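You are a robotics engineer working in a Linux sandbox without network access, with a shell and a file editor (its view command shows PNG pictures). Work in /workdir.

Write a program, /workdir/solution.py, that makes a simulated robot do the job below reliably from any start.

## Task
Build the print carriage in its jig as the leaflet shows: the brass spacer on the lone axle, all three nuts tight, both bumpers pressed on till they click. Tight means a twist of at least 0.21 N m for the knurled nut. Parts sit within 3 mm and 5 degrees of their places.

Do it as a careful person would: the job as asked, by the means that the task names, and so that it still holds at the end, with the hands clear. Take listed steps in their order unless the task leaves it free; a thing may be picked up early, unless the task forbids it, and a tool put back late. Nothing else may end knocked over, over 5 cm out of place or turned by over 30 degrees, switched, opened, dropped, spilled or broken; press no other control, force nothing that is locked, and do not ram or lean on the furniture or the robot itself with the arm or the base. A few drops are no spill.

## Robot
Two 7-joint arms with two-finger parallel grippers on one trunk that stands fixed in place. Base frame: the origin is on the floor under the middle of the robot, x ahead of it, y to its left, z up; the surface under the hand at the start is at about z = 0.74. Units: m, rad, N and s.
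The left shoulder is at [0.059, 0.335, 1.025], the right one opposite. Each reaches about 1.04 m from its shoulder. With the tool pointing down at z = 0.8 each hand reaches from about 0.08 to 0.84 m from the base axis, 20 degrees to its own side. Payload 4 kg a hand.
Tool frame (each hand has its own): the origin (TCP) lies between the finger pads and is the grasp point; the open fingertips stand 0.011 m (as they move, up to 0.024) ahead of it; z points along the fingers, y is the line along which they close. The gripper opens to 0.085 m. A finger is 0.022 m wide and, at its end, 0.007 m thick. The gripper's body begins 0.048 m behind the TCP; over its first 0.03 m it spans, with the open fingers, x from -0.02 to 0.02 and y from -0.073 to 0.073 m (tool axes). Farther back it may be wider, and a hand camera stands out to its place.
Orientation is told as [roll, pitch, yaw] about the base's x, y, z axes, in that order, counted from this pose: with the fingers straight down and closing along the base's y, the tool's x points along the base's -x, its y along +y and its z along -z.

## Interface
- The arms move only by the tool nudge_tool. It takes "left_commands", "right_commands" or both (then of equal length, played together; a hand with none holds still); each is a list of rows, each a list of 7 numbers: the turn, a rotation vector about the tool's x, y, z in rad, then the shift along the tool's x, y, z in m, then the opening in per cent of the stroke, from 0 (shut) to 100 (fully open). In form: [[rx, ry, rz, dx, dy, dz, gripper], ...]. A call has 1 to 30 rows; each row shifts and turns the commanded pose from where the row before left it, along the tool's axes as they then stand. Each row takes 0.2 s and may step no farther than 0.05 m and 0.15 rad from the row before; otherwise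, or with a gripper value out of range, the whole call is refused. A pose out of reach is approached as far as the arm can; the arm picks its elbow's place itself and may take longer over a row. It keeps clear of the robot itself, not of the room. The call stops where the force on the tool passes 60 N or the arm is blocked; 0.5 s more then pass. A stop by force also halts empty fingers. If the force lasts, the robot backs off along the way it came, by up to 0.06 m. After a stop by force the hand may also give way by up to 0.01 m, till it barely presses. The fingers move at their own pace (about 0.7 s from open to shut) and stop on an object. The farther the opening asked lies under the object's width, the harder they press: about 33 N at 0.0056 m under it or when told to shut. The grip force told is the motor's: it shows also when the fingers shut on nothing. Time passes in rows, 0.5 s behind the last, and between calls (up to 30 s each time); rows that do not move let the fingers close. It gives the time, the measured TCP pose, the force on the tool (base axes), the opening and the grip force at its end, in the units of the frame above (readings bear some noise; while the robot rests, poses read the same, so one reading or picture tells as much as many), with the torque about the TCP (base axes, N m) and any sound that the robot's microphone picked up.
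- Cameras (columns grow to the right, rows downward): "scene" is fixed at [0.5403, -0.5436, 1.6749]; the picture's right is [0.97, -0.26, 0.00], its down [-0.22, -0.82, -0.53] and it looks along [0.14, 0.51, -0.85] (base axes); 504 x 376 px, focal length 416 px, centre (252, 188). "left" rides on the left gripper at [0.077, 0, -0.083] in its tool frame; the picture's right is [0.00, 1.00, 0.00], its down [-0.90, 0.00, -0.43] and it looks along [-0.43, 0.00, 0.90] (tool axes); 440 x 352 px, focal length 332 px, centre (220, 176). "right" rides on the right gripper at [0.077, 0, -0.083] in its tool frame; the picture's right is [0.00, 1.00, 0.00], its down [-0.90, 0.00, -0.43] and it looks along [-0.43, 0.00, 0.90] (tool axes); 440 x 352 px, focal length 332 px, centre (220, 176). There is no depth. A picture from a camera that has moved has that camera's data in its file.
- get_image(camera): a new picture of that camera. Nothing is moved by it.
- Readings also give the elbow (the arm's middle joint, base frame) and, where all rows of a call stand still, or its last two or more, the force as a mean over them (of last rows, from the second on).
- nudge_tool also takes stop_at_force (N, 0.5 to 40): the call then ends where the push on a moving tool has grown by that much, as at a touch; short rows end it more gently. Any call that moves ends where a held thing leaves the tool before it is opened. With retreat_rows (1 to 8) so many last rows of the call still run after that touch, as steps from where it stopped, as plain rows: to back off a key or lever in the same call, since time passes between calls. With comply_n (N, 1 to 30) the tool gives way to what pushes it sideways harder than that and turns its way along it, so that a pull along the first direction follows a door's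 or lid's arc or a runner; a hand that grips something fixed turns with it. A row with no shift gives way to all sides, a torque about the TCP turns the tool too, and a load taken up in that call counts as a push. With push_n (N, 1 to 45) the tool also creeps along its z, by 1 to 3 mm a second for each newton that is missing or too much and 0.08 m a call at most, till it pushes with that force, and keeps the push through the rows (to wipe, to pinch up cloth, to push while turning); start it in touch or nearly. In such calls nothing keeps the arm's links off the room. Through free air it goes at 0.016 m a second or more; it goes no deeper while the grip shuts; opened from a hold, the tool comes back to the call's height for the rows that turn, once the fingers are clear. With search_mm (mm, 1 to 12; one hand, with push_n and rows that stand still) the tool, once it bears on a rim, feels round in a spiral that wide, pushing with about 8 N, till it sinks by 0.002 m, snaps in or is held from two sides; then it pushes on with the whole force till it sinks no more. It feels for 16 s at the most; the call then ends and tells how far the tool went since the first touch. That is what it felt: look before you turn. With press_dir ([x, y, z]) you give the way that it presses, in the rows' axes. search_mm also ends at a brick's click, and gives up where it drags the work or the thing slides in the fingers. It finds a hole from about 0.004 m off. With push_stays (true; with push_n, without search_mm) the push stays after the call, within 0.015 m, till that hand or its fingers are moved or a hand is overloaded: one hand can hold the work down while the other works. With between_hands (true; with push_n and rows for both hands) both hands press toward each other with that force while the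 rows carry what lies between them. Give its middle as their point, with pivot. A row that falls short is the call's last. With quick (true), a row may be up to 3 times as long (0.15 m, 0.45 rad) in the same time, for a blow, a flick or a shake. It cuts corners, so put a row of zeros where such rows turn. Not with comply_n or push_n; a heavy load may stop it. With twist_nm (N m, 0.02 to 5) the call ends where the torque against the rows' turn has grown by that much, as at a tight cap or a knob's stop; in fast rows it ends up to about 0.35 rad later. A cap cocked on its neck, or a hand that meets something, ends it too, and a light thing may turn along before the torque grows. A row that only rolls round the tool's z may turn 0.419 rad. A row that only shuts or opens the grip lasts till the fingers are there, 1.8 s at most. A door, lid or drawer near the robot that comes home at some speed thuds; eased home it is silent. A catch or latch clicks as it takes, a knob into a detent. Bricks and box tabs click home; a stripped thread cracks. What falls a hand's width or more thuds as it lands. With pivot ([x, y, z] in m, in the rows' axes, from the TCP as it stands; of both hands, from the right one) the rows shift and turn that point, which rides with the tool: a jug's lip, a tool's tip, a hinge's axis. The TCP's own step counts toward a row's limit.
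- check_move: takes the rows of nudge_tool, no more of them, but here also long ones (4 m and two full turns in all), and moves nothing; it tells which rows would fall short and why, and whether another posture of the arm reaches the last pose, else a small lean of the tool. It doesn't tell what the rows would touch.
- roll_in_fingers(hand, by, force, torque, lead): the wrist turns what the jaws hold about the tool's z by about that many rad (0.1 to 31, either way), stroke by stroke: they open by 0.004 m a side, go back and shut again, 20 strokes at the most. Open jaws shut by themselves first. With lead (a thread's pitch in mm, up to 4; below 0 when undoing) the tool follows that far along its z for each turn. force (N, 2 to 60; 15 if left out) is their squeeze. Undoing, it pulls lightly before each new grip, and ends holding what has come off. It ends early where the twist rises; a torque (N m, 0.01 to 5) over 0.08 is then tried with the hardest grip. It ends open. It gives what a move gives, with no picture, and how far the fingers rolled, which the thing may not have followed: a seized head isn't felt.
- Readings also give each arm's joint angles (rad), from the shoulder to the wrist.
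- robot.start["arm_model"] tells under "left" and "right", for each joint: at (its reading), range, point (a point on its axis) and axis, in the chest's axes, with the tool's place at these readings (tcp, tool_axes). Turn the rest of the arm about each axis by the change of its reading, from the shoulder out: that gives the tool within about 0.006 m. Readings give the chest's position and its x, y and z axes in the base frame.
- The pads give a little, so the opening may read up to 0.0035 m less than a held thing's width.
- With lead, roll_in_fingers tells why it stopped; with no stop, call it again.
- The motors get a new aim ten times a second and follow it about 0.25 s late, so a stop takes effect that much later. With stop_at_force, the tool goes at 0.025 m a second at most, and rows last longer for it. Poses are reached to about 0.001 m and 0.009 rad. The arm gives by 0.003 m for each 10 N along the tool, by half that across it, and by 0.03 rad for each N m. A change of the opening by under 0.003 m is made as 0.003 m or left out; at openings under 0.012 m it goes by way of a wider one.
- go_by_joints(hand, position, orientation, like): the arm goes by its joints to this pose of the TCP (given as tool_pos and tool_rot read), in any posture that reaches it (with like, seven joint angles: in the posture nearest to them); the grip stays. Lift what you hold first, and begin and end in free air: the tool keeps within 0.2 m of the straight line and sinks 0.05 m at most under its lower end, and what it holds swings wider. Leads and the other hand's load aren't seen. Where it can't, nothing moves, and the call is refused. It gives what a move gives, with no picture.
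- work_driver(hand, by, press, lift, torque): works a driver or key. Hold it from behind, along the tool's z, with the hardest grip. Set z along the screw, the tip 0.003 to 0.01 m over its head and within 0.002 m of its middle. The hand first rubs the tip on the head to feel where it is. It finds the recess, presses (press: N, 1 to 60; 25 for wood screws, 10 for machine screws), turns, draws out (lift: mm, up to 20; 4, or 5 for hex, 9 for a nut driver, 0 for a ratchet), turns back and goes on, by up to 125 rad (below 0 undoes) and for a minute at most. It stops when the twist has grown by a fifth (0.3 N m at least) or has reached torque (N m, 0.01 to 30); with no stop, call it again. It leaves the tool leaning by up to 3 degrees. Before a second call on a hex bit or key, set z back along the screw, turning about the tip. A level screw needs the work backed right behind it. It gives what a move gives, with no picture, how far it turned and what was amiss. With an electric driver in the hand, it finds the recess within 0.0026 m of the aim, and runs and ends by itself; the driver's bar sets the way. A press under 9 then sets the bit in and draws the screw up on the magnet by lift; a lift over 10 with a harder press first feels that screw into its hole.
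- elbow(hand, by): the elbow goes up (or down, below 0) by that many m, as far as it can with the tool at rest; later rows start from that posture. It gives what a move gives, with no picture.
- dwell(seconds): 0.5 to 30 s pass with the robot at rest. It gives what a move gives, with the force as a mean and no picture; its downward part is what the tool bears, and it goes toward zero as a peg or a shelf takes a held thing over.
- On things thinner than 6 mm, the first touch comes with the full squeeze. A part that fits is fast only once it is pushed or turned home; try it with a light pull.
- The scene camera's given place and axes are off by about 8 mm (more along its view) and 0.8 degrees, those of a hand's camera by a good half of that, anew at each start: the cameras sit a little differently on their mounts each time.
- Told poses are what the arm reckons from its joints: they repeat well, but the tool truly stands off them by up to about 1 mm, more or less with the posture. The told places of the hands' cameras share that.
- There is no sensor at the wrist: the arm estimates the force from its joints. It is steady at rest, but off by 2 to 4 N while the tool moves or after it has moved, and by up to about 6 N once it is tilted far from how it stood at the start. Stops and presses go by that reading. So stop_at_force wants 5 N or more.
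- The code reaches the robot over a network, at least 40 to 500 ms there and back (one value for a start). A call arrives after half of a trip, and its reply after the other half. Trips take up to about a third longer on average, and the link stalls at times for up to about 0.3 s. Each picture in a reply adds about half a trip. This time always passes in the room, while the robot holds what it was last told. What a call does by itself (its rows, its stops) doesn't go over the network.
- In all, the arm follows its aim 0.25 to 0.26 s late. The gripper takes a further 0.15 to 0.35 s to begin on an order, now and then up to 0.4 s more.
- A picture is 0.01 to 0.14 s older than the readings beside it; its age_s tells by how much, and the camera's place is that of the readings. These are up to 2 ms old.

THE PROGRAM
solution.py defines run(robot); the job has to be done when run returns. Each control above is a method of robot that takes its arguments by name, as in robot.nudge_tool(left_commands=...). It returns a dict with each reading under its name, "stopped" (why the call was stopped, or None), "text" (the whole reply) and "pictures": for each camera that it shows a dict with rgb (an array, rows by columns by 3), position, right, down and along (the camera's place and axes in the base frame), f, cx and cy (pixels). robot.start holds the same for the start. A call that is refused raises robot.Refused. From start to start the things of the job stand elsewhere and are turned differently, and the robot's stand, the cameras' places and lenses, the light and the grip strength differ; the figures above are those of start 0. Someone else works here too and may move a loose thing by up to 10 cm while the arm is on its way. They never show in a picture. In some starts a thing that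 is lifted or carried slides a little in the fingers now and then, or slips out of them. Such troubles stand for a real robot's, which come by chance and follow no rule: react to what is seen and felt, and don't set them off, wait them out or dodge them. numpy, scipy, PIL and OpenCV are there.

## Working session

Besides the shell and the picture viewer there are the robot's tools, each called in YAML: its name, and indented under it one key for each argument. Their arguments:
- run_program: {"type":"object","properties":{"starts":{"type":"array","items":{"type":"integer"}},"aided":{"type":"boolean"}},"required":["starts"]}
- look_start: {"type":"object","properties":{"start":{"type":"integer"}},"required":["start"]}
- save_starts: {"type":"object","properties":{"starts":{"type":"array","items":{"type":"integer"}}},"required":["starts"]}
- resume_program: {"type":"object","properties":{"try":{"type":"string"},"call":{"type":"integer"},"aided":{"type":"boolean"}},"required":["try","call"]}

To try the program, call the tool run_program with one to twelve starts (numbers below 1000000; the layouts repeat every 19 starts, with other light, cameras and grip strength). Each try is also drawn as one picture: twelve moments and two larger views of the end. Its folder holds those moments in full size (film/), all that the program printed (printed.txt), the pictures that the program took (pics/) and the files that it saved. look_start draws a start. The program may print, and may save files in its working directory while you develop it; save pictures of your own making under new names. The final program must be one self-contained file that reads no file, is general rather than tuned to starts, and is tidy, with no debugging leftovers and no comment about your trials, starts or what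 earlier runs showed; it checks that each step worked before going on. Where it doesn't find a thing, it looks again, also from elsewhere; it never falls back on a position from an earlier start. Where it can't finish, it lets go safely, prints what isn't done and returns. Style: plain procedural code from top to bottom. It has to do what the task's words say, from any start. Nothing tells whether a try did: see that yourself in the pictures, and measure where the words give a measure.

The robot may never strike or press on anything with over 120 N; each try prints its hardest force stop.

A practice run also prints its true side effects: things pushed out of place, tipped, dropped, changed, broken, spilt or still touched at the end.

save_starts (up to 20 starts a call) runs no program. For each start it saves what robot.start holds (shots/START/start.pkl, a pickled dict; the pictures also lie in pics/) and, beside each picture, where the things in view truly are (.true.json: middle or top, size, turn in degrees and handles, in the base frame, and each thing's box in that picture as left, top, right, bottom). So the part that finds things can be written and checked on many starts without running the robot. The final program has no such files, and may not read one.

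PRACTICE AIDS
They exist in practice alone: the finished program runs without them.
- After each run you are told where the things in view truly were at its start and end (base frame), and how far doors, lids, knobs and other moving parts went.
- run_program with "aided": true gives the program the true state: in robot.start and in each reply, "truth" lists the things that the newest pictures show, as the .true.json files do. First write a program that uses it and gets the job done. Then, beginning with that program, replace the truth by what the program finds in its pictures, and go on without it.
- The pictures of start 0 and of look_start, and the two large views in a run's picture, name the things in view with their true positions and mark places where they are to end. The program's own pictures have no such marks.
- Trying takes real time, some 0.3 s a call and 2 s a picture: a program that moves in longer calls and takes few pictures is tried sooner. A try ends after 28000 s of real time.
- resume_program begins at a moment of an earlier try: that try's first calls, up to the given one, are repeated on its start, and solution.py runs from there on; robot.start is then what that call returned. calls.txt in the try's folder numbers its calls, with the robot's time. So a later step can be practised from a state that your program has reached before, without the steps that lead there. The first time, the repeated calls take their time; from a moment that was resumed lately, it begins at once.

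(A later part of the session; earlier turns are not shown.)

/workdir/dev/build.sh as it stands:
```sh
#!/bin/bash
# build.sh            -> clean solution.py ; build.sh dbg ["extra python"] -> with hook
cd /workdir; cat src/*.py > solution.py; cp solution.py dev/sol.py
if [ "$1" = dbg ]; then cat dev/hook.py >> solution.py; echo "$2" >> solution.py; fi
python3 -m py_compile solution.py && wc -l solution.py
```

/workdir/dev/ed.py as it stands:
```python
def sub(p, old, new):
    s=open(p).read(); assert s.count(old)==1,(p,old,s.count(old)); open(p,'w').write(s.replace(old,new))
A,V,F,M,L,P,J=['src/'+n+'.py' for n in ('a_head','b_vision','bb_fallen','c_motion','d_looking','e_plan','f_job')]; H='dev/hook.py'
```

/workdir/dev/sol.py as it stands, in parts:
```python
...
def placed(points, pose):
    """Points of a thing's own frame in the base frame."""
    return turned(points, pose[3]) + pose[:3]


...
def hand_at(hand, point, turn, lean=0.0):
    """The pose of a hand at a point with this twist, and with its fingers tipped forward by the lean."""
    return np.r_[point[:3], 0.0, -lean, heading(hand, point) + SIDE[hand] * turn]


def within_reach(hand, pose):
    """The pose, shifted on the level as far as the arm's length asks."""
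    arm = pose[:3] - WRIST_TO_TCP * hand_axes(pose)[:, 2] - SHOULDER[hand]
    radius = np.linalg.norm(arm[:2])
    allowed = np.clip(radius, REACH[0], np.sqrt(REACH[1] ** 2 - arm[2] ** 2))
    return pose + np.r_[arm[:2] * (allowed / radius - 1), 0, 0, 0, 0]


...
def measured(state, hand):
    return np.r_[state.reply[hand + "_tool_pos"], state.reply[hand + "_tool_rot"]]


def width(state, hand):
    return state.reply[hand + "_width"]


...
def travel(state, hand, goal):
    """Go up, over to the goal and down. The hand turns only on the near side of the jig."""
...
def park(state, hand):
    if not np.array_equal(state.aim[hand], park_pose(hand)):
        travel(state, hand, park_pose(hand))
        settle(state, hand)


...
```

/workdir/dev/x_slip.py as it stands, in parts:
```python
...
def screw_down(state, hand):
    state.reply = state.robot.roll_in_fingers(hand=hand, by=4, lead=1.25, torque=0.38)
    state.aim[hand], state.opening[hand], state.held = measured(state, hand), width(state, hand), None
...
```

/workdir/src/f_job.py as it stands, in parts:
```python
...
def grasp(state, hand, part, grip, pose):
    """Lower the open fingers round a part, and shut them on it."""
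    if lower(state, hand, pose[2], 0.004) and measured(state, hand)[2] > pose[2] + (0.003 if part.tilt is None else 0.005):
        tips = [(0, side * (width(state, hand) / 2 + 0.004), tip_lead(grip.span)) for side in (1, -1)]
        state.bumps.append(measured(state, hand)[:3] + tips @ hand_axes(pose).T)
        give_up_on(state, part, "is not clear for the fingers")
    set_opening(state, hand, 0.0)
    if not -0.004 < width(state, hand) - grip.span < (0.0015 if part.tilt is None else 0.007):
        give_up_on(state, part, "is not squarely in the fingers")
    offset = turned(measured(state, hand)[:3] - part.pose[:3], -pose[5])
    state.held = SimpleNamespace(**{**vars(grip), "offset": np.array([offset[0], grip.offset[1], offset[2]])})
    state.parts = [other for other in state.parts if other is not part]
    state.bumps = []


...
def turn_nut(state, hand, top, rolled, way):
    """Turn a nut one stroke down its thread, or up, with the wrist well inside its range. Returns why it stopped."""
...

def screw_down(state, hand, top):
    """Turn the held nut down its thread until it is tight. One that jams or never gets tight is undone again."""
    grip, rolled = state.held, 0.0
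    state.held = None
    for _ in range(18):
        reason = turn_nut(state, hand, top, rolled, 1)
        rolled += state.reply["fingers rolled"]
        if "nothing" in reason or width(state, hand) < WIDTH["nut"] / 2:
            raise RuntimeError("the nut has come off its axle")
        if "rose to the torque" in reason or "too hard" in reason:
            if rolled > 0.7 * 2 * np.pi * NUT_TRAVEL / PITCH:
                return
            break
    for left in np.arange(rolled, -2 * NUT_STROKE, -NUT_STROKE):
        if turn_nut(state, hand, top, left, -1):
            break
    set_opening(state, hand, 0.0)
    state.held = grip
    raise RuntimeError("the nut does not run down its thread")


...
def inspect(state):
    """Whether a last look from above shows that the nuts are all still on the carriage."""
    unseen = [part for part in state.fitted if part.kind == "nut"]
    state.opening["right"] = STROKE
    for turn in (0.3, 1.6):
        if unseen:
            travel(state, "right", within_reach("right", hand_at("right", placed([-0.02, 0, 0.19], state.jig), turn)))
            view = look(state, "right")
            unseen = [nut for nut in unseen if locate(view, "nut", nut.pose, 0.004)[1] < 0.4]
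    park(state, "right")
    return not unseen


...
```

View /tmp/m.png

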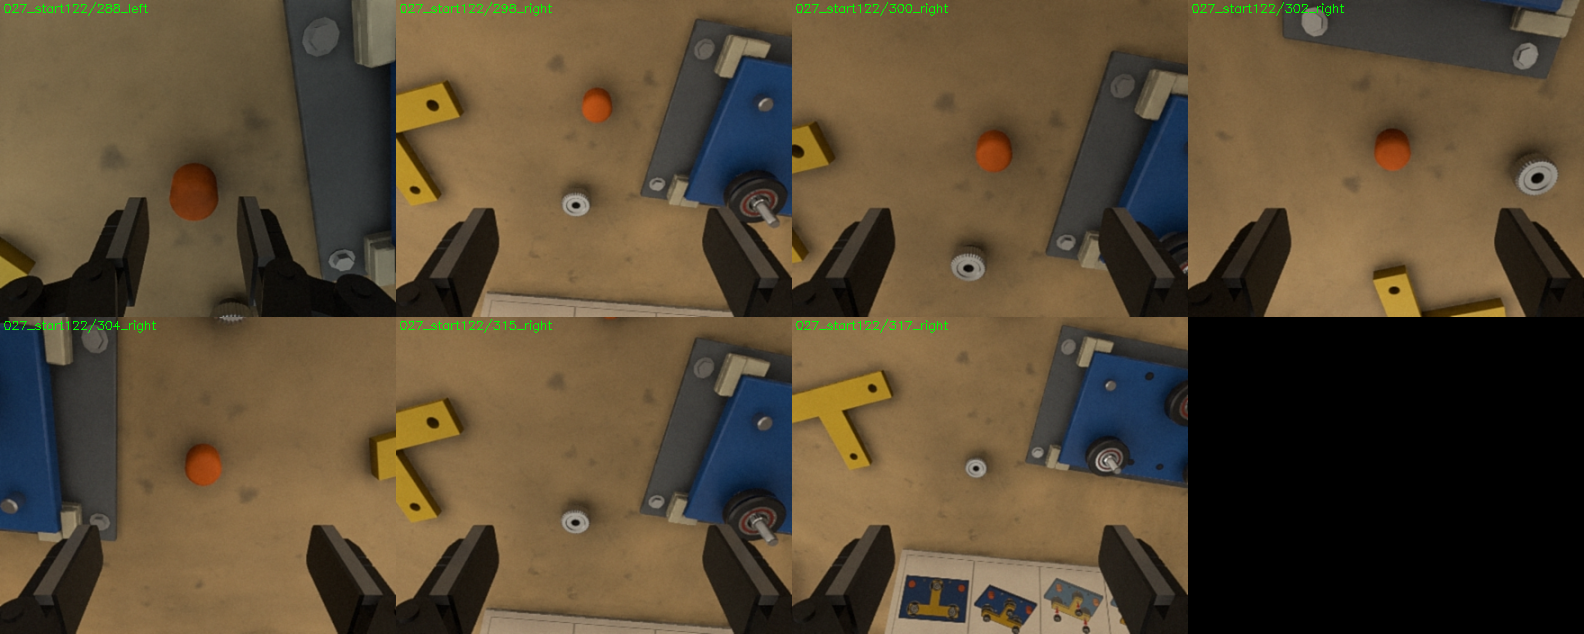

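```bash
cd /workdir && python3 - <<'E'
import sys; sys.path.insert(0,'dev')
from ed import *
sub(J,'if not -0.004 < width(state, hand) - grip.span','if not -0.006 < width(state, hand) - grip.span')
sub(J,'''    park(state, "right")
    return not unseen''','''    return not unseen''')
E
cat dev/x_slip.py; grep -h "left the tool" runs/019*/log.txt runs/025*/log.txt runs/027*/log.txt runs/013*/log.txt | grep nudge | cut -c1-175
```

```text
# injected slips: the fingers open in motion on the last stretch to the seat (or over it)
import zlib as _z
_SLIPS = {"brass spacer": 1, "round spacer": 2, "wheel": 2, "bumper": 2, "yoke": 1, "nut": 2}; _BACK = 5; _AT_SEAT = 0.2
_bring_over = bring_over
def bring_over(state, hand, pose, depth):
    kind = state.held.kind
    if _SLIPS.get(kind, 0) > 0:
        _SLIPS[kind] -= 1
        _S["arm"] = np.random.default_rng(_z.crc32(state.jig.tobytes()) + sum(_SLIPS.values()))
    try: return _bring_over(state, hand, pose, depth)
    finally: _S["arm"] = None
_follow = follow
def follow(state, hand, path, step=0.04, **options):
    _S["level"] = step == 0.03
    return _follow(state, hand, path, step, **options)
_nudge = nudge
def nudge(state, hand, rows, **options):
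    if not (_S.get("arm") and _S.get("level") and rows[-1] is STILL): return _nudge(state, hand, rows, **options)
    rng, _S["arm"] = _S["arm"], None
    if rng.uniform() < _AT_SEAT: rows = rows + [STILL] * 3; k = len(rows) - 1
    else: k = max(len(rows) - 1 - int(rng.integers(1, _BACK + 1)), 0)
    wide = 100 * (width(state, hand) + 0.008) / STROKE
    full = [[*map(float, row), 0.0 if i < k else wide] for i, row in enumerate(rows[:k + 3])][-30:]
    state.robot.nudge_tool(**{hand + "_commands": full})
    state.reply = state.robot.nudge_tool(**{hand + "_commands": [[0, 0, 0, 0, 0, -0.012, wide], [0, 0, 0, 0, 0, -0.012, wide], STILL + [0.0]]})
    state.aim[hand] = measured(state, hand)
    return "injected slip"
_ease = ease_fingers
def ease_fingers(state, hand, by):
    if state.held and not still_held(state, hand):
        kind = state.held.kind; now = measured(state, hand)
        state.opening[hand] = STROKE; _ease(state, hand, by); take_picture(state, "scene"); T = list(_S["truth"] or []); take_picture(state, hand)
        T += [t for t in _S["truth"] or [] if all(t["centre"] != u["centre"] for u in T)]
        known = [p.pose for p in state.parts + state.fitted if p.kind == kind]
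        T = [t for t in T if t["name"] == _NAME[kind] and all(np.linalg.norm(np.array(t["centre"]) - raised(p[:3], HEIGHT[kind] / 2)) > 0.009 for p in known)]
        _S["lost"] = T
        near = [(np.round(1000 * relative(np.array(t["centre"]), state.jig)).astype(int).tolist(), t["tilt"]) for t in T]
        print(f"LOST {kind} at {np.round(1000 * relative(now[:3], state.jig)).astype(int).tolist()} -> {near}")
    else: _ease(state, hand, by)
_NAME = {'nut':'knurled nut','bumper':'end bumper','round spacer':'round wheel spacer','brass spacer':'hex wheel spacer','wheel':'guide wheel','yoke':'wheel yoke'}
def screw_down(state, hand):
    state.reply = state.robot.roll_in_fingers(hand=hand, by=4, lead=1.25, torque=0.38)
    state.aim[hand], state.opening[hand], state.held = measured(state, hand), width(state, hand), None
_seen_seated = seen_seated
def seen_seated(state, hand, kind, seat):
    return _seen_seated(state, hand, kind, (*seat[:2], seat[2] + 0.006) if kind == "nut" else seat)
_search_poses = search_poses
def search_poses(state):
    for k, x in enumerate(_search_poses(state)):
        if k < 10: yield x
_print = print
def print(*a):
    if "injected" in str(a[0]): _log(*a)
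    else: _print(*a)
1196.3 #419   . nudge r 17  [0.3762, -0.1615, 0.7703] [0.004, 0.939, -1.073] F [-1.4, 1.5, 1.6] w 0.0 stopped in row 17 (right hand): the held thing left the tool; the command
 246.3 #135   . nudge l 11  [0.6329, 0.1726, 0.8041] [0.002, 0.0, 0.037] F [-0.5, -0.8, 0.5] w 0.0 stopped in row 7 (left hand): the held thing left the tool; the commanded po
 423.0 #254   . nudge r 3  [0.5272, -0.258, 0.802] [0.002, -0.002, 1.597] F [-1.6, 1.3, -1.6] w 0.0 stopped in row 3 (right hand): the held thing left the tool; the commanded 
 154.7 #81    . nudge l 16  [0.6251, 0.0739, 0.8524] [0.0, 0.002, 0.003] F [0.1, 0.2, -0.3] w 0.0 stopped in row 16 (left hand): the held thing left the tool; the commanded po
 660.8 #332   . nudge l 3  [0.4825, 0.0436, 0.8044] [0.0, 0.002, 0.0] F [2.6, 0.2, -0.3] w 0.0 stopped in row 3 (left hand): the held thing left the tool; the commanded pose i
 270.0 #185   . nudge l 22  [0.4433, 0.2257, 0.805] [0.0, -0.005, 2.002] F [0.6, 0.5, -1.2] w 0.0328 stopped in row 5 (left hand): the held thing left the tool; the commanded 
 457.8 #318   . nudge r 14  [0.5986, -0.1822, 0.8045] [-0.009, 0.005, -0.11] F [0.4, 0.1, 2.0] w 0.0 stopped in row 6 (right hand): the held thing left the tool; the commanded
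 469.0 #265   . nudge r 30  [0.6195, -0.2125, 0.8663] [0.005, 0.0, -2.838] F [0.3, 0.4, -0.1] w 0.0 heard: thud stopped in row 11 (right hand): the held thing left the tool; t
 782.4 #344   . nudge r 21  [0.4382, -0.3723, 0.8051] [0.0, -0.007, -2.262] F [0.0, -1.4, -0.4] w 0.0 stopped in row 4 (right hand): the held thing left the tool; the commande
```

```bash
cd /workdir && python3 - <<'E'
import sys; sys.path.insert(0,'dev')
from ed import *
X='dev/x_slip.py'
sub(X,'''def screw_down(state, hand):
    state.reply = state.robot.roll_in_fingers(hand=hand, by=4, lead=1.25, torque=0.38)
    state.aim[hand], state.opening[hand], state.held = measured(state, hand), width(state, hand), None
''','''def screw_down(state, hand, top):
    state.held = None
    if "nothing" in turn_nut(state, hand, top, 0.0, 1): raise RuntimeError("the nut has come off its axle")
def inspect(state):
    travel(state, "right", within_reach("right", hand_at("right", placed([-0.02, 0, 0.19], state.jig), 0.3))); return True
''')
sub(X,'if kind == "nut" else seat)','if kind == "nut" and seat[2] < 0.042 else seat)')
sub(X,'_BACK = 5','_BACK = 7')
sub(X,'"round spacer": 2, "wheel": 2, "bumper": 2, "yoke": 1, "nut": 2}','"round spacer": 1, "wheel": 2, "bumper": 1, "yoke": 1, "nut": 2}')
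E
dev/build.sh dbg "$(cat dev/x_slip.py)"
```

```text
1703 solution.py
```

run_program:
  starts: [65,66,67,68,69,70,71,72]
  aided: true

```text
start 65: the program ran to its end; ended at 1062 s after 636 calls; force stops 0; side effects: none; picture: runs/028_start65/film.png
truly, at the start (base frame, m): round wheel spacer middle [0.433, 0.492, 0.746], turned 9.0 degrees; guide wheel middle [0.439, 0.063, 0.747], turned -151.0 degrees; round wheel spacer middle [0.584, 0.487, 0.746], turned 89.0 degrees; guide wheel middle [0.621, 0.346, 0.747], turned -7.0 degrees; hex wheel spacer middle [0.469, 0.415, 0.746], turned 155.0 degrees; guide wheel middle [0.623, 0.426, 0.747], turned 39.0 degrees; wheel yoke middle [0.662, -0.225, 0.745], turned 114.0 degrees; knurled nut middle [0.679, -0.063, 0.749], turned -72.0 degrees; knurled nut middle [0.517, -0.32, 0.749], turned -145.0 degrees; knurled nut middle [0.394, -0.147, 0.749], turned 46.0 degrees; end bumper middle [0.491, 0.225, 0.75], turned -3.0 degrees; end bumper middle [0.584, -0.06, 0.75], turned -120.0 degrees; carriage plate middle [0.59, 0.13, 0.783], turned -90.0 degrees
truly, at the end (base frame, m): guide wheel middle [0.624, 0.188, 0.783], turned -126.0 degrees; guide wheel middle [0.624, 0.072, 0.783], turned -32.0 degrees; guide wheel middle [0.555, 0.13, 0.783], turned 10.0 degrees; wheel yoke middle [0.589, 0.13, 0.8], turned -90.0 degrees; knurled nut middle [0.554, 0.13, 0.821], turned 180.0 degrees; knurled nut middle [0.624, 0.188, 0.821], turned 92.0 degrees; knurled nut middle [0.624, 0.072, 0.821], turned 25.0 degrees; end bumper middle [0.554, 0.208, 0.774], turned 13.0 degrees; end bumper middle [0.554, 0.052, 0.774], turned -101.0 degrees; carriage plate middle [0.59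, 0.13, 0.783], turned -90.0 degrees; leaflet middle [0.93, 0.064, 0.873], turned -87.0 degrees
108 LOST brass spacer at [-37, 1, 113] -> [([-36, 0, 6], 0)]
137 LOST round spacer at [34, -58, 112] -> [([34, -58, 6], 0)]
199 LOST wheel at [34, -57, 111] -> [([18, -1, 7], 180)]
206 the wheel is not seen on its seat.
264 the left hand was stopped on its way: stopped in row 3 (left hand): the held thing left the tool; the commande
265 LOST wheel at [29, 216, 36] -> [([32, 196, -17], 0)]
393 LOST bumper at [-26, -16, 117] -> [([-21, -55, 10], 0)]
541 LOST yoke at [7, -19, 108] -> [([-20, -59, 23], 38)]
545 the yoke is not seen on its seat.
643 LOST nut at [-43, -82, 100] -> [([1, -157, -15], 180)]
700 the nut is no longer where it was seen.
733 the right hand was stopped on its way: stopped in row 7 (right hand): the held thing left the tool; the comman
735 LOST nut at [-29, -229, 38] -> [([-20, -218, -15], 180)]
829 LOST nut at [34, -58, 115] -> [([44, -241, -15], 180)]
833 the nut has slipped out and is not on its axle.
1062 The carriage is built.

start 66: the program ran to its end; ended at 1432 s after 865 calls; force stops 0; side effects: none; picture: runs/028_start66/film.png
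truly, at the start (base frame, m): round wheel spacer middle [0.762, 0.27, 0.746], turned 168.0 degrees; guide wheel middle [0.835, 0.182, 0.747], turned 25.0 degrees; round wheel spacer middle [0.668, 0.237, 0.746], turned -84.0 degrees; guide wheel middle [0.581, 0.322, 0.747], turned 132.0 degrees; hex wheel spacer middle [0.56, 0.036, 0.746], turned 106.0 degrees; guide wheel middle [0.545, 0.225, 0.747], turned -102.0 degrees; wheel yoke middle [0.815, -0.2, 0.745], turned 93.0 degrees; knurled nut middle [0.576, -0.109, 0.749], turned 172.0 degrees; knurled nut middle [0.606, -0.158, 0.749], turned -79.0 degrees; knurled nut middle [0.529, -0.248, 0.749], turned -156.0 degrees; end bumper middle [0.543, 0.163, 0.75], turned -154.0 degrees; end bumper middle [0.5, -0.055, 0.75], turned -112.0 degrees; carriage plate middle [0.69, 0.03, 0.783], turned -90.0 degrees
truly, at the end (base frame, m): guide wheel middle [0.724, -0.028, 0.783], turned -4.0 degrees; guide wheel middle [0.724, 0.087, 0.783], turned 116.0 degrees; guide wheel middle [0.653, 0.03, 0.783], turned -145.0 degrees; wheel yoke middle [0.688, 0.029, 0.8], turned -90.0 degrees; knurled nut middle [0.724, 0.088, 0.821], turned -5.0 degrees; knurled nut middle [0.724, -0.028, 0.821], turned 93.0 degrees; knurled nut middle [0.654, 0.03, 0.821], turned 77.0 degrees; end bumper middle [0.654, 0.108, 0.774], turned -161.0 degrees; end bumper middle [0.654, -0.048, 0.774], turned 52.0 degrees; carriage plate middle [0.69, 0.03, 0.783], turned -90.0 degrees; leaflet middle [1.039, 0.118, 0.873], turned -101.0 degrees
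95 LOST brass spacer at [-51, 0, 114] -> [([-126, 12, -18], 180)]
104 the brass spacer is not seen on its seat.
178 the brass spacer is no longer in the fingers.
179 LOST brass spacer at [-130, 9, 38] -> [([-124, 13, -18], 180)]
236 the round spacer is not between the fingers.
269 LOST round spacer at [7, 127, 73] -> [([-14, 182, -18], 0)]
401 LOST wheel at [-34, 1, 110] -> [([-45, 31, 14], 17)]
408 the wheel is not seen on its seat.
472 LOST wheel at [-69, 41, 100] -> [([-121, 28, -17], 0)]
499 the left hand was stopped on its way: stopped in row 3 (left hand): the held thing left the tool; the commande
501 LOST wheel at [-120, 28, 35] -> [([-117, 27, -17], 0)]
664 LOST bumper at [-38, 77, 78] -> [([-53, 85, 10], 0)]
853 LOST yoke at [5, 1, 112] -> [([-2, 3, 50], 11)]
858 the yoke is not seen on its seat.
890 the yoke is no longer in the fingers.
892 LOST yoke at [-7, -1, 126] -> [([-3, 0, 50], 11)]
988 LOST nut at [-34, 0, 116] -> [([-36, 0, 57], 0)]
1042 LOST nut at [33, 59, 115] -> []
1199 LOST nut at [-34, 351, 40] -> [([18, 327, -15], 180)]
1432 The carriage is built.

start 67: the program ran to its end; ended at 1196 s after 629 calls; force stops 0; side effects: none; picture: runs/028_start67/film.png
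truly, at the start (base frame, m): round wheel spacer middle [0.597, 0.285, 0.746], turned -163.0 degrees; guide wheel middle [0.521, 0.302, 0.747], turned 69.0 degrees; round wheel spacer middle [0.697, 0.187, 0.746], turned 149.0 degrees; guide wheel middle [0.416, 0.273, 0.747], turned -152.0 degrees; hex wheel spacer middle [0.399, 0.16, 0.746], turned -82.0 degrees; guide wheel middle [0.478, 0.417, 0.747], turned -19.0 degrees; wheel yoke middle [0.621, -0.33, 0.745], turned -35.0 degrees; knurled nut middle [0.478, -0.186, 0.749], turned -162.0 degrees; knurled nut middle [0.485, -0.31, 0.749], turned 76.0 degrees; knurled nut middle [0.47, -0.259, 0.749], turned -99.0 degrees; end bumper middle [0.764, -0.171, 0.75], turned 165.0 degrees; end bumper middle [0.464, -0.011, 0.75], turned 162.0 degrees; carriage plate middle [0.59, 0.03, 0.783], turned -90.0 degrees
truly, at the end (base frame, m): guide wheel middle [0.624, 0.087, 0.783], turned 58.0 degrees; round wheel spacer middle [0.625, -0.029, 0.77], turned 119.0 degrees; guide wheel middle [0.554, 0.029, 0.783], turned 144.0 degrees; guide wheel middle [0.624, -0.029, 0.783], turned -81.0 degrees; wheel yoke middle [0.588, 0.029, 0.8], turned -90.0 degrees; knurled nut middle [0.554, 0.03, 0.821], turned -64.0 degrees; knurled nut middle [0.624, -0.028, 0.821], turned -73.0 degrees; knurled nut middle [0.624, 0.088, 0.821], turned 101.0 degrees; end bumper middle [0.554, -0.048, 0.774], turned -147.0 degrees; end bumper middle [0.554, 0.108, 0.774], turned 176.0 degrees; carriage plate middle [0.59, 0.03, 0.783], turned -90.0 degrees; leaflet middle [0.916, 0.062, 0.873], turned -96.0 degrees
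117 LOST brass spacer at [-37, 1, 112] -> [([-57, 41, 6], 180)]
128 the brass spacer is not seen on its seat.
249 LOST round spacer at [33, 58, 113] -> [([38, 83, 6], 180)]
260 the round spacer is not seen on its seat.
421 LOST wheel at [33, 58, 111] -> [([34, 59, 19], 0)]
454 LOST wheel at [-37, 1, 111] -> [([-43, 45, 7], 0)]
464 the wheel is not seen on its seat.
602 the bumper is not between the fingers.
646 LOST bumper at [-37, -78, 75] -> [([25, -235, -12], 90)]
887 LOST yoke at [4, 1, 116] -> [([-2, 0, 36], 0)]
923 LOST nut at [34, -58, 116] -> [([34, -57, 57], 0)]
983 LOST nut at [-69, -92, 81] -> []
1196 The carriage is built.

start 68: the program ran to its end; ended at 1076 s after 612 calls; force stops 0; side effects: none; picture: runs/028_start68/film.png
truly, at the start (base frame, m): round wheel spacer middle [0.67, 0.36, 0.746], turned -55.0 degrees; guide wheel middle [0.751, 0.458, 0.747], turned 2.0 degrees; round wheel spacer middle [0.578, 0.287, 0.746], turned -19.0 degrees; guide wheel middle [0.507, 0.38, 0.747], turned -123.0 degrees; hex wheel spacer middle [0.509, 0.1, 0.746], turned 112.0 degrees; guide wheel middle [0.524, 0.264, 0.747], turned 98.0 degrees; wheel yoke middle [0.58, -0.178, 0.745], turned -50.0 degrees; knurled nut middle [0.549, -0.324, 0.749], turned -97.0 degrees; knurled nut middle [0.484, 0.044, 0.749], turned -21.0 degrees; knurled nut middle [0.49, -0.025, 0.749], turned 82.0 degrees; end bumper middle [0.719, -0.289, 0.75], turned 100.0 degrees; end bumper middle [0.462, -0.094, 0.75], turned 168.0 degrees; carriage plate middle [0.64, 0.08, 0.783], turned -90.0 degrees
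truly, at the end (base frame, m): guide wheel middle [0.604, 0.08, 0.783], turned -24.0 degrees; guide wheel middle [0.675, 0.022, 0.783], turned -157.0 degrees; guide wheel middle [0.674, 0.137, 0.783], turned 83.0 degrees; wheel yoke middle [0.639, 0.079, 0.8], turned -90.0 degrees; knurled nut middle [0.674, 0.022, 0.821], turned 95.0 degrees; knurled nut middle [0.674, 0.138, 0.821], turned 144.0 degrees; knurled nut middle [0.604, 0.079, 0.821], turned -95.0 degrees; end bumper middle [0.604, 0.001, 0.774], turned 114.0 degrees; end bumper middle [0.604, 0.157, 0.774], turned 15.0 degrees; carriage plate middle [0.64, 0.08, 0.783], turned -90.0 degrees; leaflet middle [0.913, 0.018, 0.873], turned -108.0 degrees
102 LOST brass spacer at [-36, 0, 114] -> [([-35, 0, 6], 0)]
130 LOST round spacer at [32, 134, 65] -> [([19, 192, -18], 0)]
254 LOST wheel at [-36, 0, 112] -> [([-35, 0, 19], 0)]
268 the wheel is not between the fingers.
301 LOST wheel at [-10, 12, 111] -> [([-29, 43, 7], 0)]
440 LOST bumper at [-38, -78, 76] -> [([-21, -206, -13], 90)]
506 the bumper is no longer where it was seen.
717 LOST yoke at [-11, -22, 113] -> [([-33, -81, 28], 24)]
826 LOST nut at [6, -135, 96] -> [([-15, -187, -15], 0)]
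865 LOST nut at [34, -58, 115] -> [([35, -58, 57], 0)]
916 the left hand was stopped on its way: stopped in row 3 (left hand): the held thing left the tool; the commande
918 LOST nut at [-156, -36, 41] -> [([-148, -18, -10], 90)]
1076 The carriage is built.

start 69: the program ran to its end; ended at 1298 s after 650 calls; force stops 0; side effects: none; picture: runs/028_start69/film.png
truly, at the start (base frame, m): round wheel spacer middle [0.677, 0.335, 0.746], turned 165.0 degrees; guide wheel middle [0.506, -0.065, 0.747], turned 124.0 degrees; round wheel spacer middle [0.749, 0.15, 0.746], turned -134.0 degrees; guide wheel middle [0.609, 0.249, 0.747], turned 78.0 degrees; hex wheel spacer middle [0.535, 0.239, 0.746], turned -77.0 degrees; guide wheel middle [0.769, -0.025, 0.747], turned 170.0 degrees; wheel yoke middle [0.917, -0.264, 0.745], turned -64.0 degrees; knurled nut middle [0.748, -0.197, 0.749], turned -55.0 degrees; knurled nut middle [0.563, -0.349, 0.749], turned -174.0 degrees; knurled nut middle [0.493, -0.303, 0.749], turned 13.0 degrees; end bumper middle [0.594, -0.247, 0.75], turned -51.0 degrees; end bumper middle [0.647, -0.462, 0.75], turned 116.0 degrees; carriage plate middle [0.64, -0.02, 0.783], turned -90.0 degrees
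truly, at the end (base frame, m): guide wheel middle [0.605, -0.021, 0.783], turned 115.0 degrees; guide wheel middle [0.674, 0.037, 0.783], turned 61.0 degrees; guide wheel middle [0.674, -0.078, 0.783], turned 172.0 degrees; wheel yoke middle [0.638, -0.021, 0.8], turned -90.0 degrees; knurled nut middle [0.604, -0.02, 0.821], turned 116.0 degrees; knurled nut middle [0.674, -0.078, 0.821], turned -24.0 degrees; knurled nut middle [0.674, 0.038, 0.821], turned -149.0 degrees; end bumper middle [0.604, -0.098, 0.774], turned -37.0 degrees; end bumper middle [0.604, 0.058, 0.774], turned -150.0 degrees; carriage plate middle [0.64, -0.02, 0.783], turned -90.0 degrees; leaflet middle [0.956, 0.098, 0.873], turned -101.0 degrees
118 LOST brass spacer at [-34, 1, 113] -> [([-36, 1, 6], 0)]
154 LOST round spacer at [35, 58, 112] -> [([33, 86, 6], 180)]
165 the round spacer is not seen on its seat.
344 LOST wheel at [36, 58, 111] -> [([34, 58, 19], 0)]
379 LOST wheel at [7, -55, 110] -> [([-35, -41, 7], 0)]
572 LOST bumper at [-36, -78, 75] -> [([-46, -46, 12], 90)]
685 the bumper is no longer where it was seen.
872 LOST yoke at [4, 1, 114] -> [([-33, -74, 26], 6)]
883 the yoke is not seen on its seat.
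1003 LOST nut at [-29, -136, 86] -> [([-50, -160, -15], 0)]
1044 LOST nut at [24, -84, 117] -> [([9, -143, -15], 0)]
1298 The carriage is built.

start 70: the program ran to its end; ended at 2108 s after 948 calls; force stops 0; side effects: none; picture: runs/028_start70/film.png
truly, at the start (base frame, m): round wheel spacer middle [0.726, 0.13, 0.746], turned -77.0 degrees; guide wheel middle [0.408, 0.398, 0.747], turned -44.0 degrees; round wheel spacer middle [0.512, 0.306, 0.746], turned 30.0 degrees; guide wheel middle [0.708, 0.242, 0.747], turned 97.0 degrees; hex wheel spacer middle [0.567, 0.353, 0.746], turned -108.0 degrees; guide wheel middle [0.68, 0.413, 0.747], turned 87.0 degrees; wheel yoke middle [0.429, -0.011, 0.745], turned 1.0 degrees; knurled nut middle [0.617, -0.389, 0.749], turned -38.0 degrees; knurled nut middle [0.523, -0.259, 0.749], turned -82.0 degrees; knurled nut middle [0.606, -0.12, 0.749], turned 22.0 degrees; end bumper middle [0.475, -0.198, 0.75], turned -8.0 degrees; end bumper middle [0.585, -0.183, 0.75], turned 0.0 degrees; carriage plate middle [0.59, 0.08, 0.783], turned -90.0 degrees
truly, at the end (base frame, m): guide wheel middle [0.624, 0.021, 0.783], turned 109.0 degrees; guide wheel middle [0.624, 0.138, 0.783], turned -9.0 degrees; guide wheel middle [0.554, 0.08, 0.783], turned 60.0 degrees; wheel yoke middle [0.603, 0.059, 0.769], turned -43.0 degrees; knurled nut middle [0.606, -0.12, 0.749], turned 22.0 degrees; end bumper middle [0.554, 0.002, 0.774], turned 7.0 degrees; end bumper middle [0.554, 0.158, 0.774], turned 18.0 degrees; carriage plate middle [0.59, 0.08, 0.783], turned -90.0 degrees; leaflet middle [0.888, 0.03, 0.873], turned -95.0 degrees
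129 LOST brass spacer at [-35, 0, 113] -> [([-32, 53, 6], 0)]
141 the brass spacer is not seen on its seat.
256 LOST round spacer at [-4, 116, 83] -> [([-36, 161, -18], 0)]
282 the round spacer is not between the fingers.
415 LOST wheel at [-35, 0, 110] -> [([-35, 0, 19], 0)]
448 LOST wheel at [38, 126, 82] -> [([41, 158, -17], 0)]
569 LOST bumper at [-33, -78, 77] -> [([-29, -111, -8], 0)]
616 the bumper is not clear for the fingers.
667 the bumper is not clear for the fingers.
719 the bumper is not clear for the fingers.
943 LOST yoke at [4, 0, 113] -> [([14, -20, 5], 0)]
950 the yoke is not seen on its seat.
986 the yoke is not clear for the fingers.
1024 the yoke is not clear for the fingers.
1060 the yoke is not clear for the fingers.
2108 Not done: yoke, nuts

start 71: the program ran to its end; ended at 1692 s after 955 calls; force stops 0; side effects: none; picture: runs/028_start71/film.png
truly, at the start (base frame, m): round wheel spacer middle [0.713, 0.472, 0.746], turned 103.0 degrees; guide wheel middle [0.547, 0.382, 0.747], turned 49.0 degrees; round wheel spacer middle [0.489, 0.273, 0.746], turned -87.0 degrees; guide wheel middle [0.768, 0.268, 0.747], turned 4.0 degrees; hex wheel spacer middle [0.505, 0.206, 0.746], turned 105.0 degrees; guide wheel middle [0.62, 0.272, 0.747], turned 97.0 degrees; wheel yoke middle [0.73, -0.292, 0.745], turned 46.0 degrees; knurled nut middle [0.485, -0.066, 0.749], turned 178.0 degrees; knurled nut middle [0.779, 0.073, 0.749], turned 51.0 degrees; knurled nut middle [0.577, -0.163, 0.749], turned 18.0 degrees; end bumper middle [0.448, -0.227, 0.75], turned -168.0 degrees; end bumper middle [0.497, 0.11, 0.75], turned 107.0 degrees; carriage plate middle [0.64, 0.08, 0.783], turned -90.0 degrees
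truly, at the end (base frame, m): guide wheel middle [0.675, 0.138, 0.783], turned -55.0 degrees; guide wheel middle [0.674, 0.022, 0.783], turned -14.0 degrees; guide wheel middle [0.604, 0.08, 0.783], turned 61.0 degrees; wheel yoke middle [0.638, 0.08, 0.8], turned -89.0 degrees; knurled nut middle [0.674, 0.022, 0.821], turned -159.0 degrees; knurled nut middle [0.674, 0.138, 0.821], turned -159.0 degrees; knurled nut middle [0.604, 0.08, 0.821], turned -166.0 degrees; end bumper middle [0.604, 0.002, 0.774], turned 11.0 degrees; end bumper middle [0.604, 0.158, 0.774], turned -47.0 degrees; carriage plate middle [0.64, 0.08, 0.783], turned -90.0 degrees; leaflet middle [0.999, 0.071, 0.873], turned -90.0 degrees
111 LOST brass spacer at [-36, -1, 112] -> [([-104, 155, -18], 180)]
120 the brass spacer is not seen on its seat.
385 LOST round spacer at [12, 73, 112] -> [([-22, 98, 6], 0)]
521 LOST wheel at [-56, 104, 80] -> [([-78, 172, -17], 0)]
557 LOST wheel at [35, -59, 111] -> [([34, -59, 19], 0)]
653 LOST bumper at [-63, 65, 76] -> [([-150, 35, -12], 90)]
972 LOST yoke at [2, -1, 113] -> [([-3, 0, 36], 0)]
1000 LOST nut at [34, -58, 116] -> [([-4, -71, 9], 180)]
1004 the nut has slipped out and is not on its axle.
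1075 LOST nut at [-35, -89, 83] -> [([-122, -105, -15], 180)]
1185 the nut is no longer where it was seen.
1245 the nut is no longer where it was seen.
1305 the nut is no longer where it was seen.
1363 the nut is no longer where it was seen.
1490 the nut is no longer where it was seen.
1692 The carriage is built.

start 72: the program ran to its end; ended at 1045 s after 590 calls; force stops 0; side effects: none; picture: runs/028_start72/film.png
truly, at the start (base frame, m): round wheel spacer middle [0.482, 0.336, 0.746], turned -150.0 degrees; guide wheel middle [0.681, 0.39, 0.747], turned 129.0 degrees; round wheel spacer middle [0.499, 0.182, 0.746], turned -160.0 degrees; guide wheel middle [0.498, 0.067, 0.747], turned 179.0 degrees; hex wheel spacer middle [0.662, 0.211, 0.746], turned 9.0 degrees; guide wheel middle [0.625, 0.293, 0.747], turned -47.0 degrees; wheel yoke middle [0.712, -0.2, 0.745], turned -11.0 degrees; knurled nut middle [0.551, -0.106, 0.749], turned 111.0 degrees; knurled nut middle [0.461, 0.125, 0.749], turned -97.0 degrees; knurled nut middle [0.612, -0.382, 0.749], turned 110.0 degrees; end bumper middle [0.565, -0.296, 0.75], turned 176.0 degrees; end bumper middle [0.542, -0.23, 0.75], turned 51.0 degrees; carriage plate middle [0.64, 0.03, 0.783], turned -90.0 degrees
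truly, at the end (base frame, m): guide wheel middle [0.674, 0.088, 0.783], turned 11.0 degrees; round wheel spacer middle [0.675, -0.028, 0.77], turned -164.0 degrees; guide wheel middle [0.675, -0.028, 0.783], turned -176.0 degrees; guide wheel middle [0.605, 0.03, 0.783], turned -118.0 degrees; wheel yoke middle [0.639, 0.03, 0.8], turned -89.0 degrees; knurled nut middle [0.604, 0.03, 0.821], turned 69.0 degrees; knurled nut middle [0.675, 0.088, 0.821], turned -84.0 degrees; knurled nut middle [0.674, -0.028, 0.821], turned 15.0 degrees; end bumper middle [0.604, -0.048, 0.774], turned -168.0 degrees; end bumper middle [0.605, 0.108, 0.774], turned 76.0 degrees; carriage plate middle [0.64, 0.03, 0.783], turned -90.0 degrees; leaflet middle [0.966, 0.044, 0.873], turned -96.0 degrees
107 LOST brass spacer at [-37, -1, 114] -> [([-36, 0, 6], 0)]
138 LOST round spacer at [33, 57, 113] -> [([34, 58, 6], 0)]
210 LOST wheel at [33, 57, 111] -> [([31, 159, -17], 0)]
219 the wheel is not seen on its seat.
257 LOST wheel at [33, 57, 111] -> [([24, 118, -1], 28)]
266 the wheel is not seen on its seat.
376 the left hand was stopped on its way: stopped in row 3 (left hand): the held thing left the tool; the commande
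378 LOST wheel at [-143, 37, 36] -> [([-121, 50, -17], 0)]
490 LOST bumper at [-64, -153, 64] -> [([-79, -212, -14], 0)]
623 LOST yoke at [10, -44, 113] -> [([2, -70, 44], 22)]
661 the yoke is not clear for the fingers.
767 LOST nut at [29, -85, 116] -> [([22, -128, -9], 0)]
844 LOST nut at [27, -123, 86] -> [([23, -157, -15], 0)]
971 the nut is no longer where it was seen.
1045 The carriage is built.
```

```bash
cd /workdir
grep -v "  \. " runs/028_start71/log.txt | awk '$1>1075 && $1<1560' | grep -E "fit |CONFIRM|PRINT|TIPPING|WAY_TO|RESTING" | sed -E 's/\{kind=nut pose=[^}]*\} arr//; s/offset=\[[^]]*\]//' | cut -c1-190; for s in 65 68 69 72; do grep -E "fit |no longer where|TIPPING" runs/028_start$s/log.txt | grep -B2 -A1 "no longer where" | cut -c1-170; echo; done
```

```text
1098.9 #643   fit 19 [ 0.5531 -0.0295  0.7969] tilt 90 trust -0.00 []
1116.9 #650   fit 20 [ 0.7063 -0.1127  0.9129] tilt 37 trust 0.25 []
1140.5 #663   fit 21 [ 0.5177 -0.0202  0.7508] tilt 48 trust 0.49 [('knurled nut', [0.517, -0.024, 0.749], -20.0, 180)]
1140.5 #663 WAY_TO_FETCH  -> (2.102,right,{kind=nut lean=0  turn=0 symmetry=2 span=0.028 slack=0.008 cost=0.8}) [0.1s]
1153.4 #669 TIPPING_POSE  right -> [0.5098, -0.11, 0.7677, 0.0, -0.0, -1.1451] [0.0s]
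1184.8 #687 PRINT Trying again: the nut is no longer where it was seen.
1203.0 #699   fit 22 [ 0.5156 -0.1196  0.7508] tilt 49 trust 0.51 [('knurled nut', [0.516, -0.123, 0.749], 31.0, 180)]
1203.0 #699 WAY_TO_FETCH  -> (0.2131,right,{kind=nut lean=0  turn=0 symmetry=2 span=0.028 slack=0.008 cost=0}) [0.0s]
1215.1 #704 TIPPING_POSE  right -> [0.5398, -0.16, 0.7682, 0.0, -0.0, -1.2595] [0.0s]
1245.4 #722 PRINT Trying again: the nut is no longer where it was seen.
1262.9 #734   fit 23 [ 0.5441 -0.1701  0.7508] tilt 48 trust 0.50 []
1262.9 #734 WAY_TO_FETCH  -> (0.2505,right,{kind=nut lean=0  turn=0 symmetry=2 span=0.028 slack=0.008 cost=0}) [0.0s]
1274.8 #739 TIPPING_POSE  right -> [0.5498, -0.22, 0.7687, 0.0, -0.0, -1.3791] [0.0s]
1305.3 #757 PRINT Trying again: the nut is no longer where it was seen.
1322.2 #769   fit 24 [ 0.5526 -0.2284  0.7508] tilt 48 trust 0.50 [('knurled nut', [0.552, -0.232, 0.749], 56.0, 180)]
1322.2 #769 WAY_TO_FETCH  -> (0.212,right,{kind=nut lean=0  turn=0 symmetry=2 span=0.028 slack=0.008 cost=0}) [0.0s]
1333.9 #774 TIPPING_POSE  right -> [0.5498, -0.28, 0.7683, 0.0, -0.0, -1.4983] [0.0s]
1363.3 #792 PRINT Trying again: the nut is no longer where it was seen.
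1380.0 #804   fit 25 [ 0.5492 -0.2956  0.7481] tilt 180 trust 0.51 []
1380.0 #804 WAY_TO_FETCH  -> (0.01332,right,{kind=nut lean=0  turn=0.5236 symmetry=24 span=0.028 slack=0.008 cost=0}) [0.1s]
1393.5 #809 TIPPING_POSE  right -> [0.4898, -0.29, 0.7647, 0.0, -0.0, -1.5072] [0.1s]
1441.8 #833 CONFIRM -> {kind=nut pose=[0.4886, -0.2886, 0.74, -2.2217] trust=1 tilt=None} [0.3s]
1490.5 #855 PRINT Trying again: the nut is no longer where it was seen.
1509.4 #867   fit 26 [0.5043 0.0099 0.7481] tilt 180 trust 0.54 [('knurled nut', [0.504, 0.01, 0.749], -168.0, 180)]
1509.4 #867 WAY_TO_FETCH  -> (0.2497,left,{kind=nut lean=0  turn=0.5236 symmetry=24 span=0.028 slack=0.008 cost=0}) [0.1s]
1523.1 #872 TIPPING_POSE  left -> [0.4798, 0.11, 0.7651, 0.0, -0.0, 1.5173] [0.1s]
 566.0 #370   fit 3 [0.5703 0.07   0.7864] tilt 38 trust 0.45 [('wheel yoke', [0.57, 0.071, 0.787], -121.0, 38), ('end bumper', [0.554, 0.052, 0.774], -101.0, 0)]
 660.8 #427   fit 4 [ 0.5908 -0.0268  0.748 ] tilt 0 trust 0.57 [('knurled nut', [0.591, -0.027, 0.749], -108.0, 180)]
 699.6 #448 PRINT Trying again: the nut is no longer where it was seen.
 717.5 #460   fit 5 [ 0.5901 -0.0602  0.748 ] tilt 180 trust 0.54 [('knurled nut', [0.59, -0.06, 0.749], -111.0, 180)]

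 318.8 #199   fit 1 [0.6085 0.1226 0.7705] tilt 178 trust 0.70 [('guide wheel', [0.61, 0.123, 0.771], 88.0, 0)]
 459.9 #280   fit 2 [ 0.6169 -0.1273  0.7505] tilt 90 trust 0.89 [('end bumper', [0.618, -0.126, 0.751], -33.0, 90)]
 505.5 #301 PRINT Trying again: the bumper is no longer where it was seen.
 524.6 #313   fit 3 [ 0.6489 -0.1007  0.7509] tilt 90 trust 0.88 [('end bumper', [0.649, -0.101, 0.751], -33.0, 90)]

 400.4 #211   fit 2 [ 0.6046 -0.0626  0.7699] tilt 179 trust 0.88 [('guide wheel', [0.605, -0.062, 0.771], 124.0, 0)]
 593.8 #309   fit 3 [ 0.5942 -0.0674  0.7759] tilt 86 trust 0.92 [('end bumper', [0.594, -0.067, 0.776], -103.0, 90)]
 685.0 #355 PRINT Trying again: the bumper is no longer where it was seen.
 706.8 #367   fit 4 [ 0.5104 -0.0659  0.7506] tilt 90 trust 0.90 [('end bumper', [0.511, -0.065, 0.751], -97.0, 90)]

 682.0 #407   fit 3 [ 0.6119 -0.0046  0.7799] tilt 20 trust 0.91 [('wheel yoke', [0.609, -0.006, 0.78], -84.0, 19)]
 792.9 #470   fit 4 [ 0.6628 -0.096   0.7543] tilt 3 trust 0.74 [('knurled nut', [0.662, -0.098, 0.755], 120.0, 0)]
 970.8 #556 PRINT Trying again: the nut is no longer where it was seen.
```

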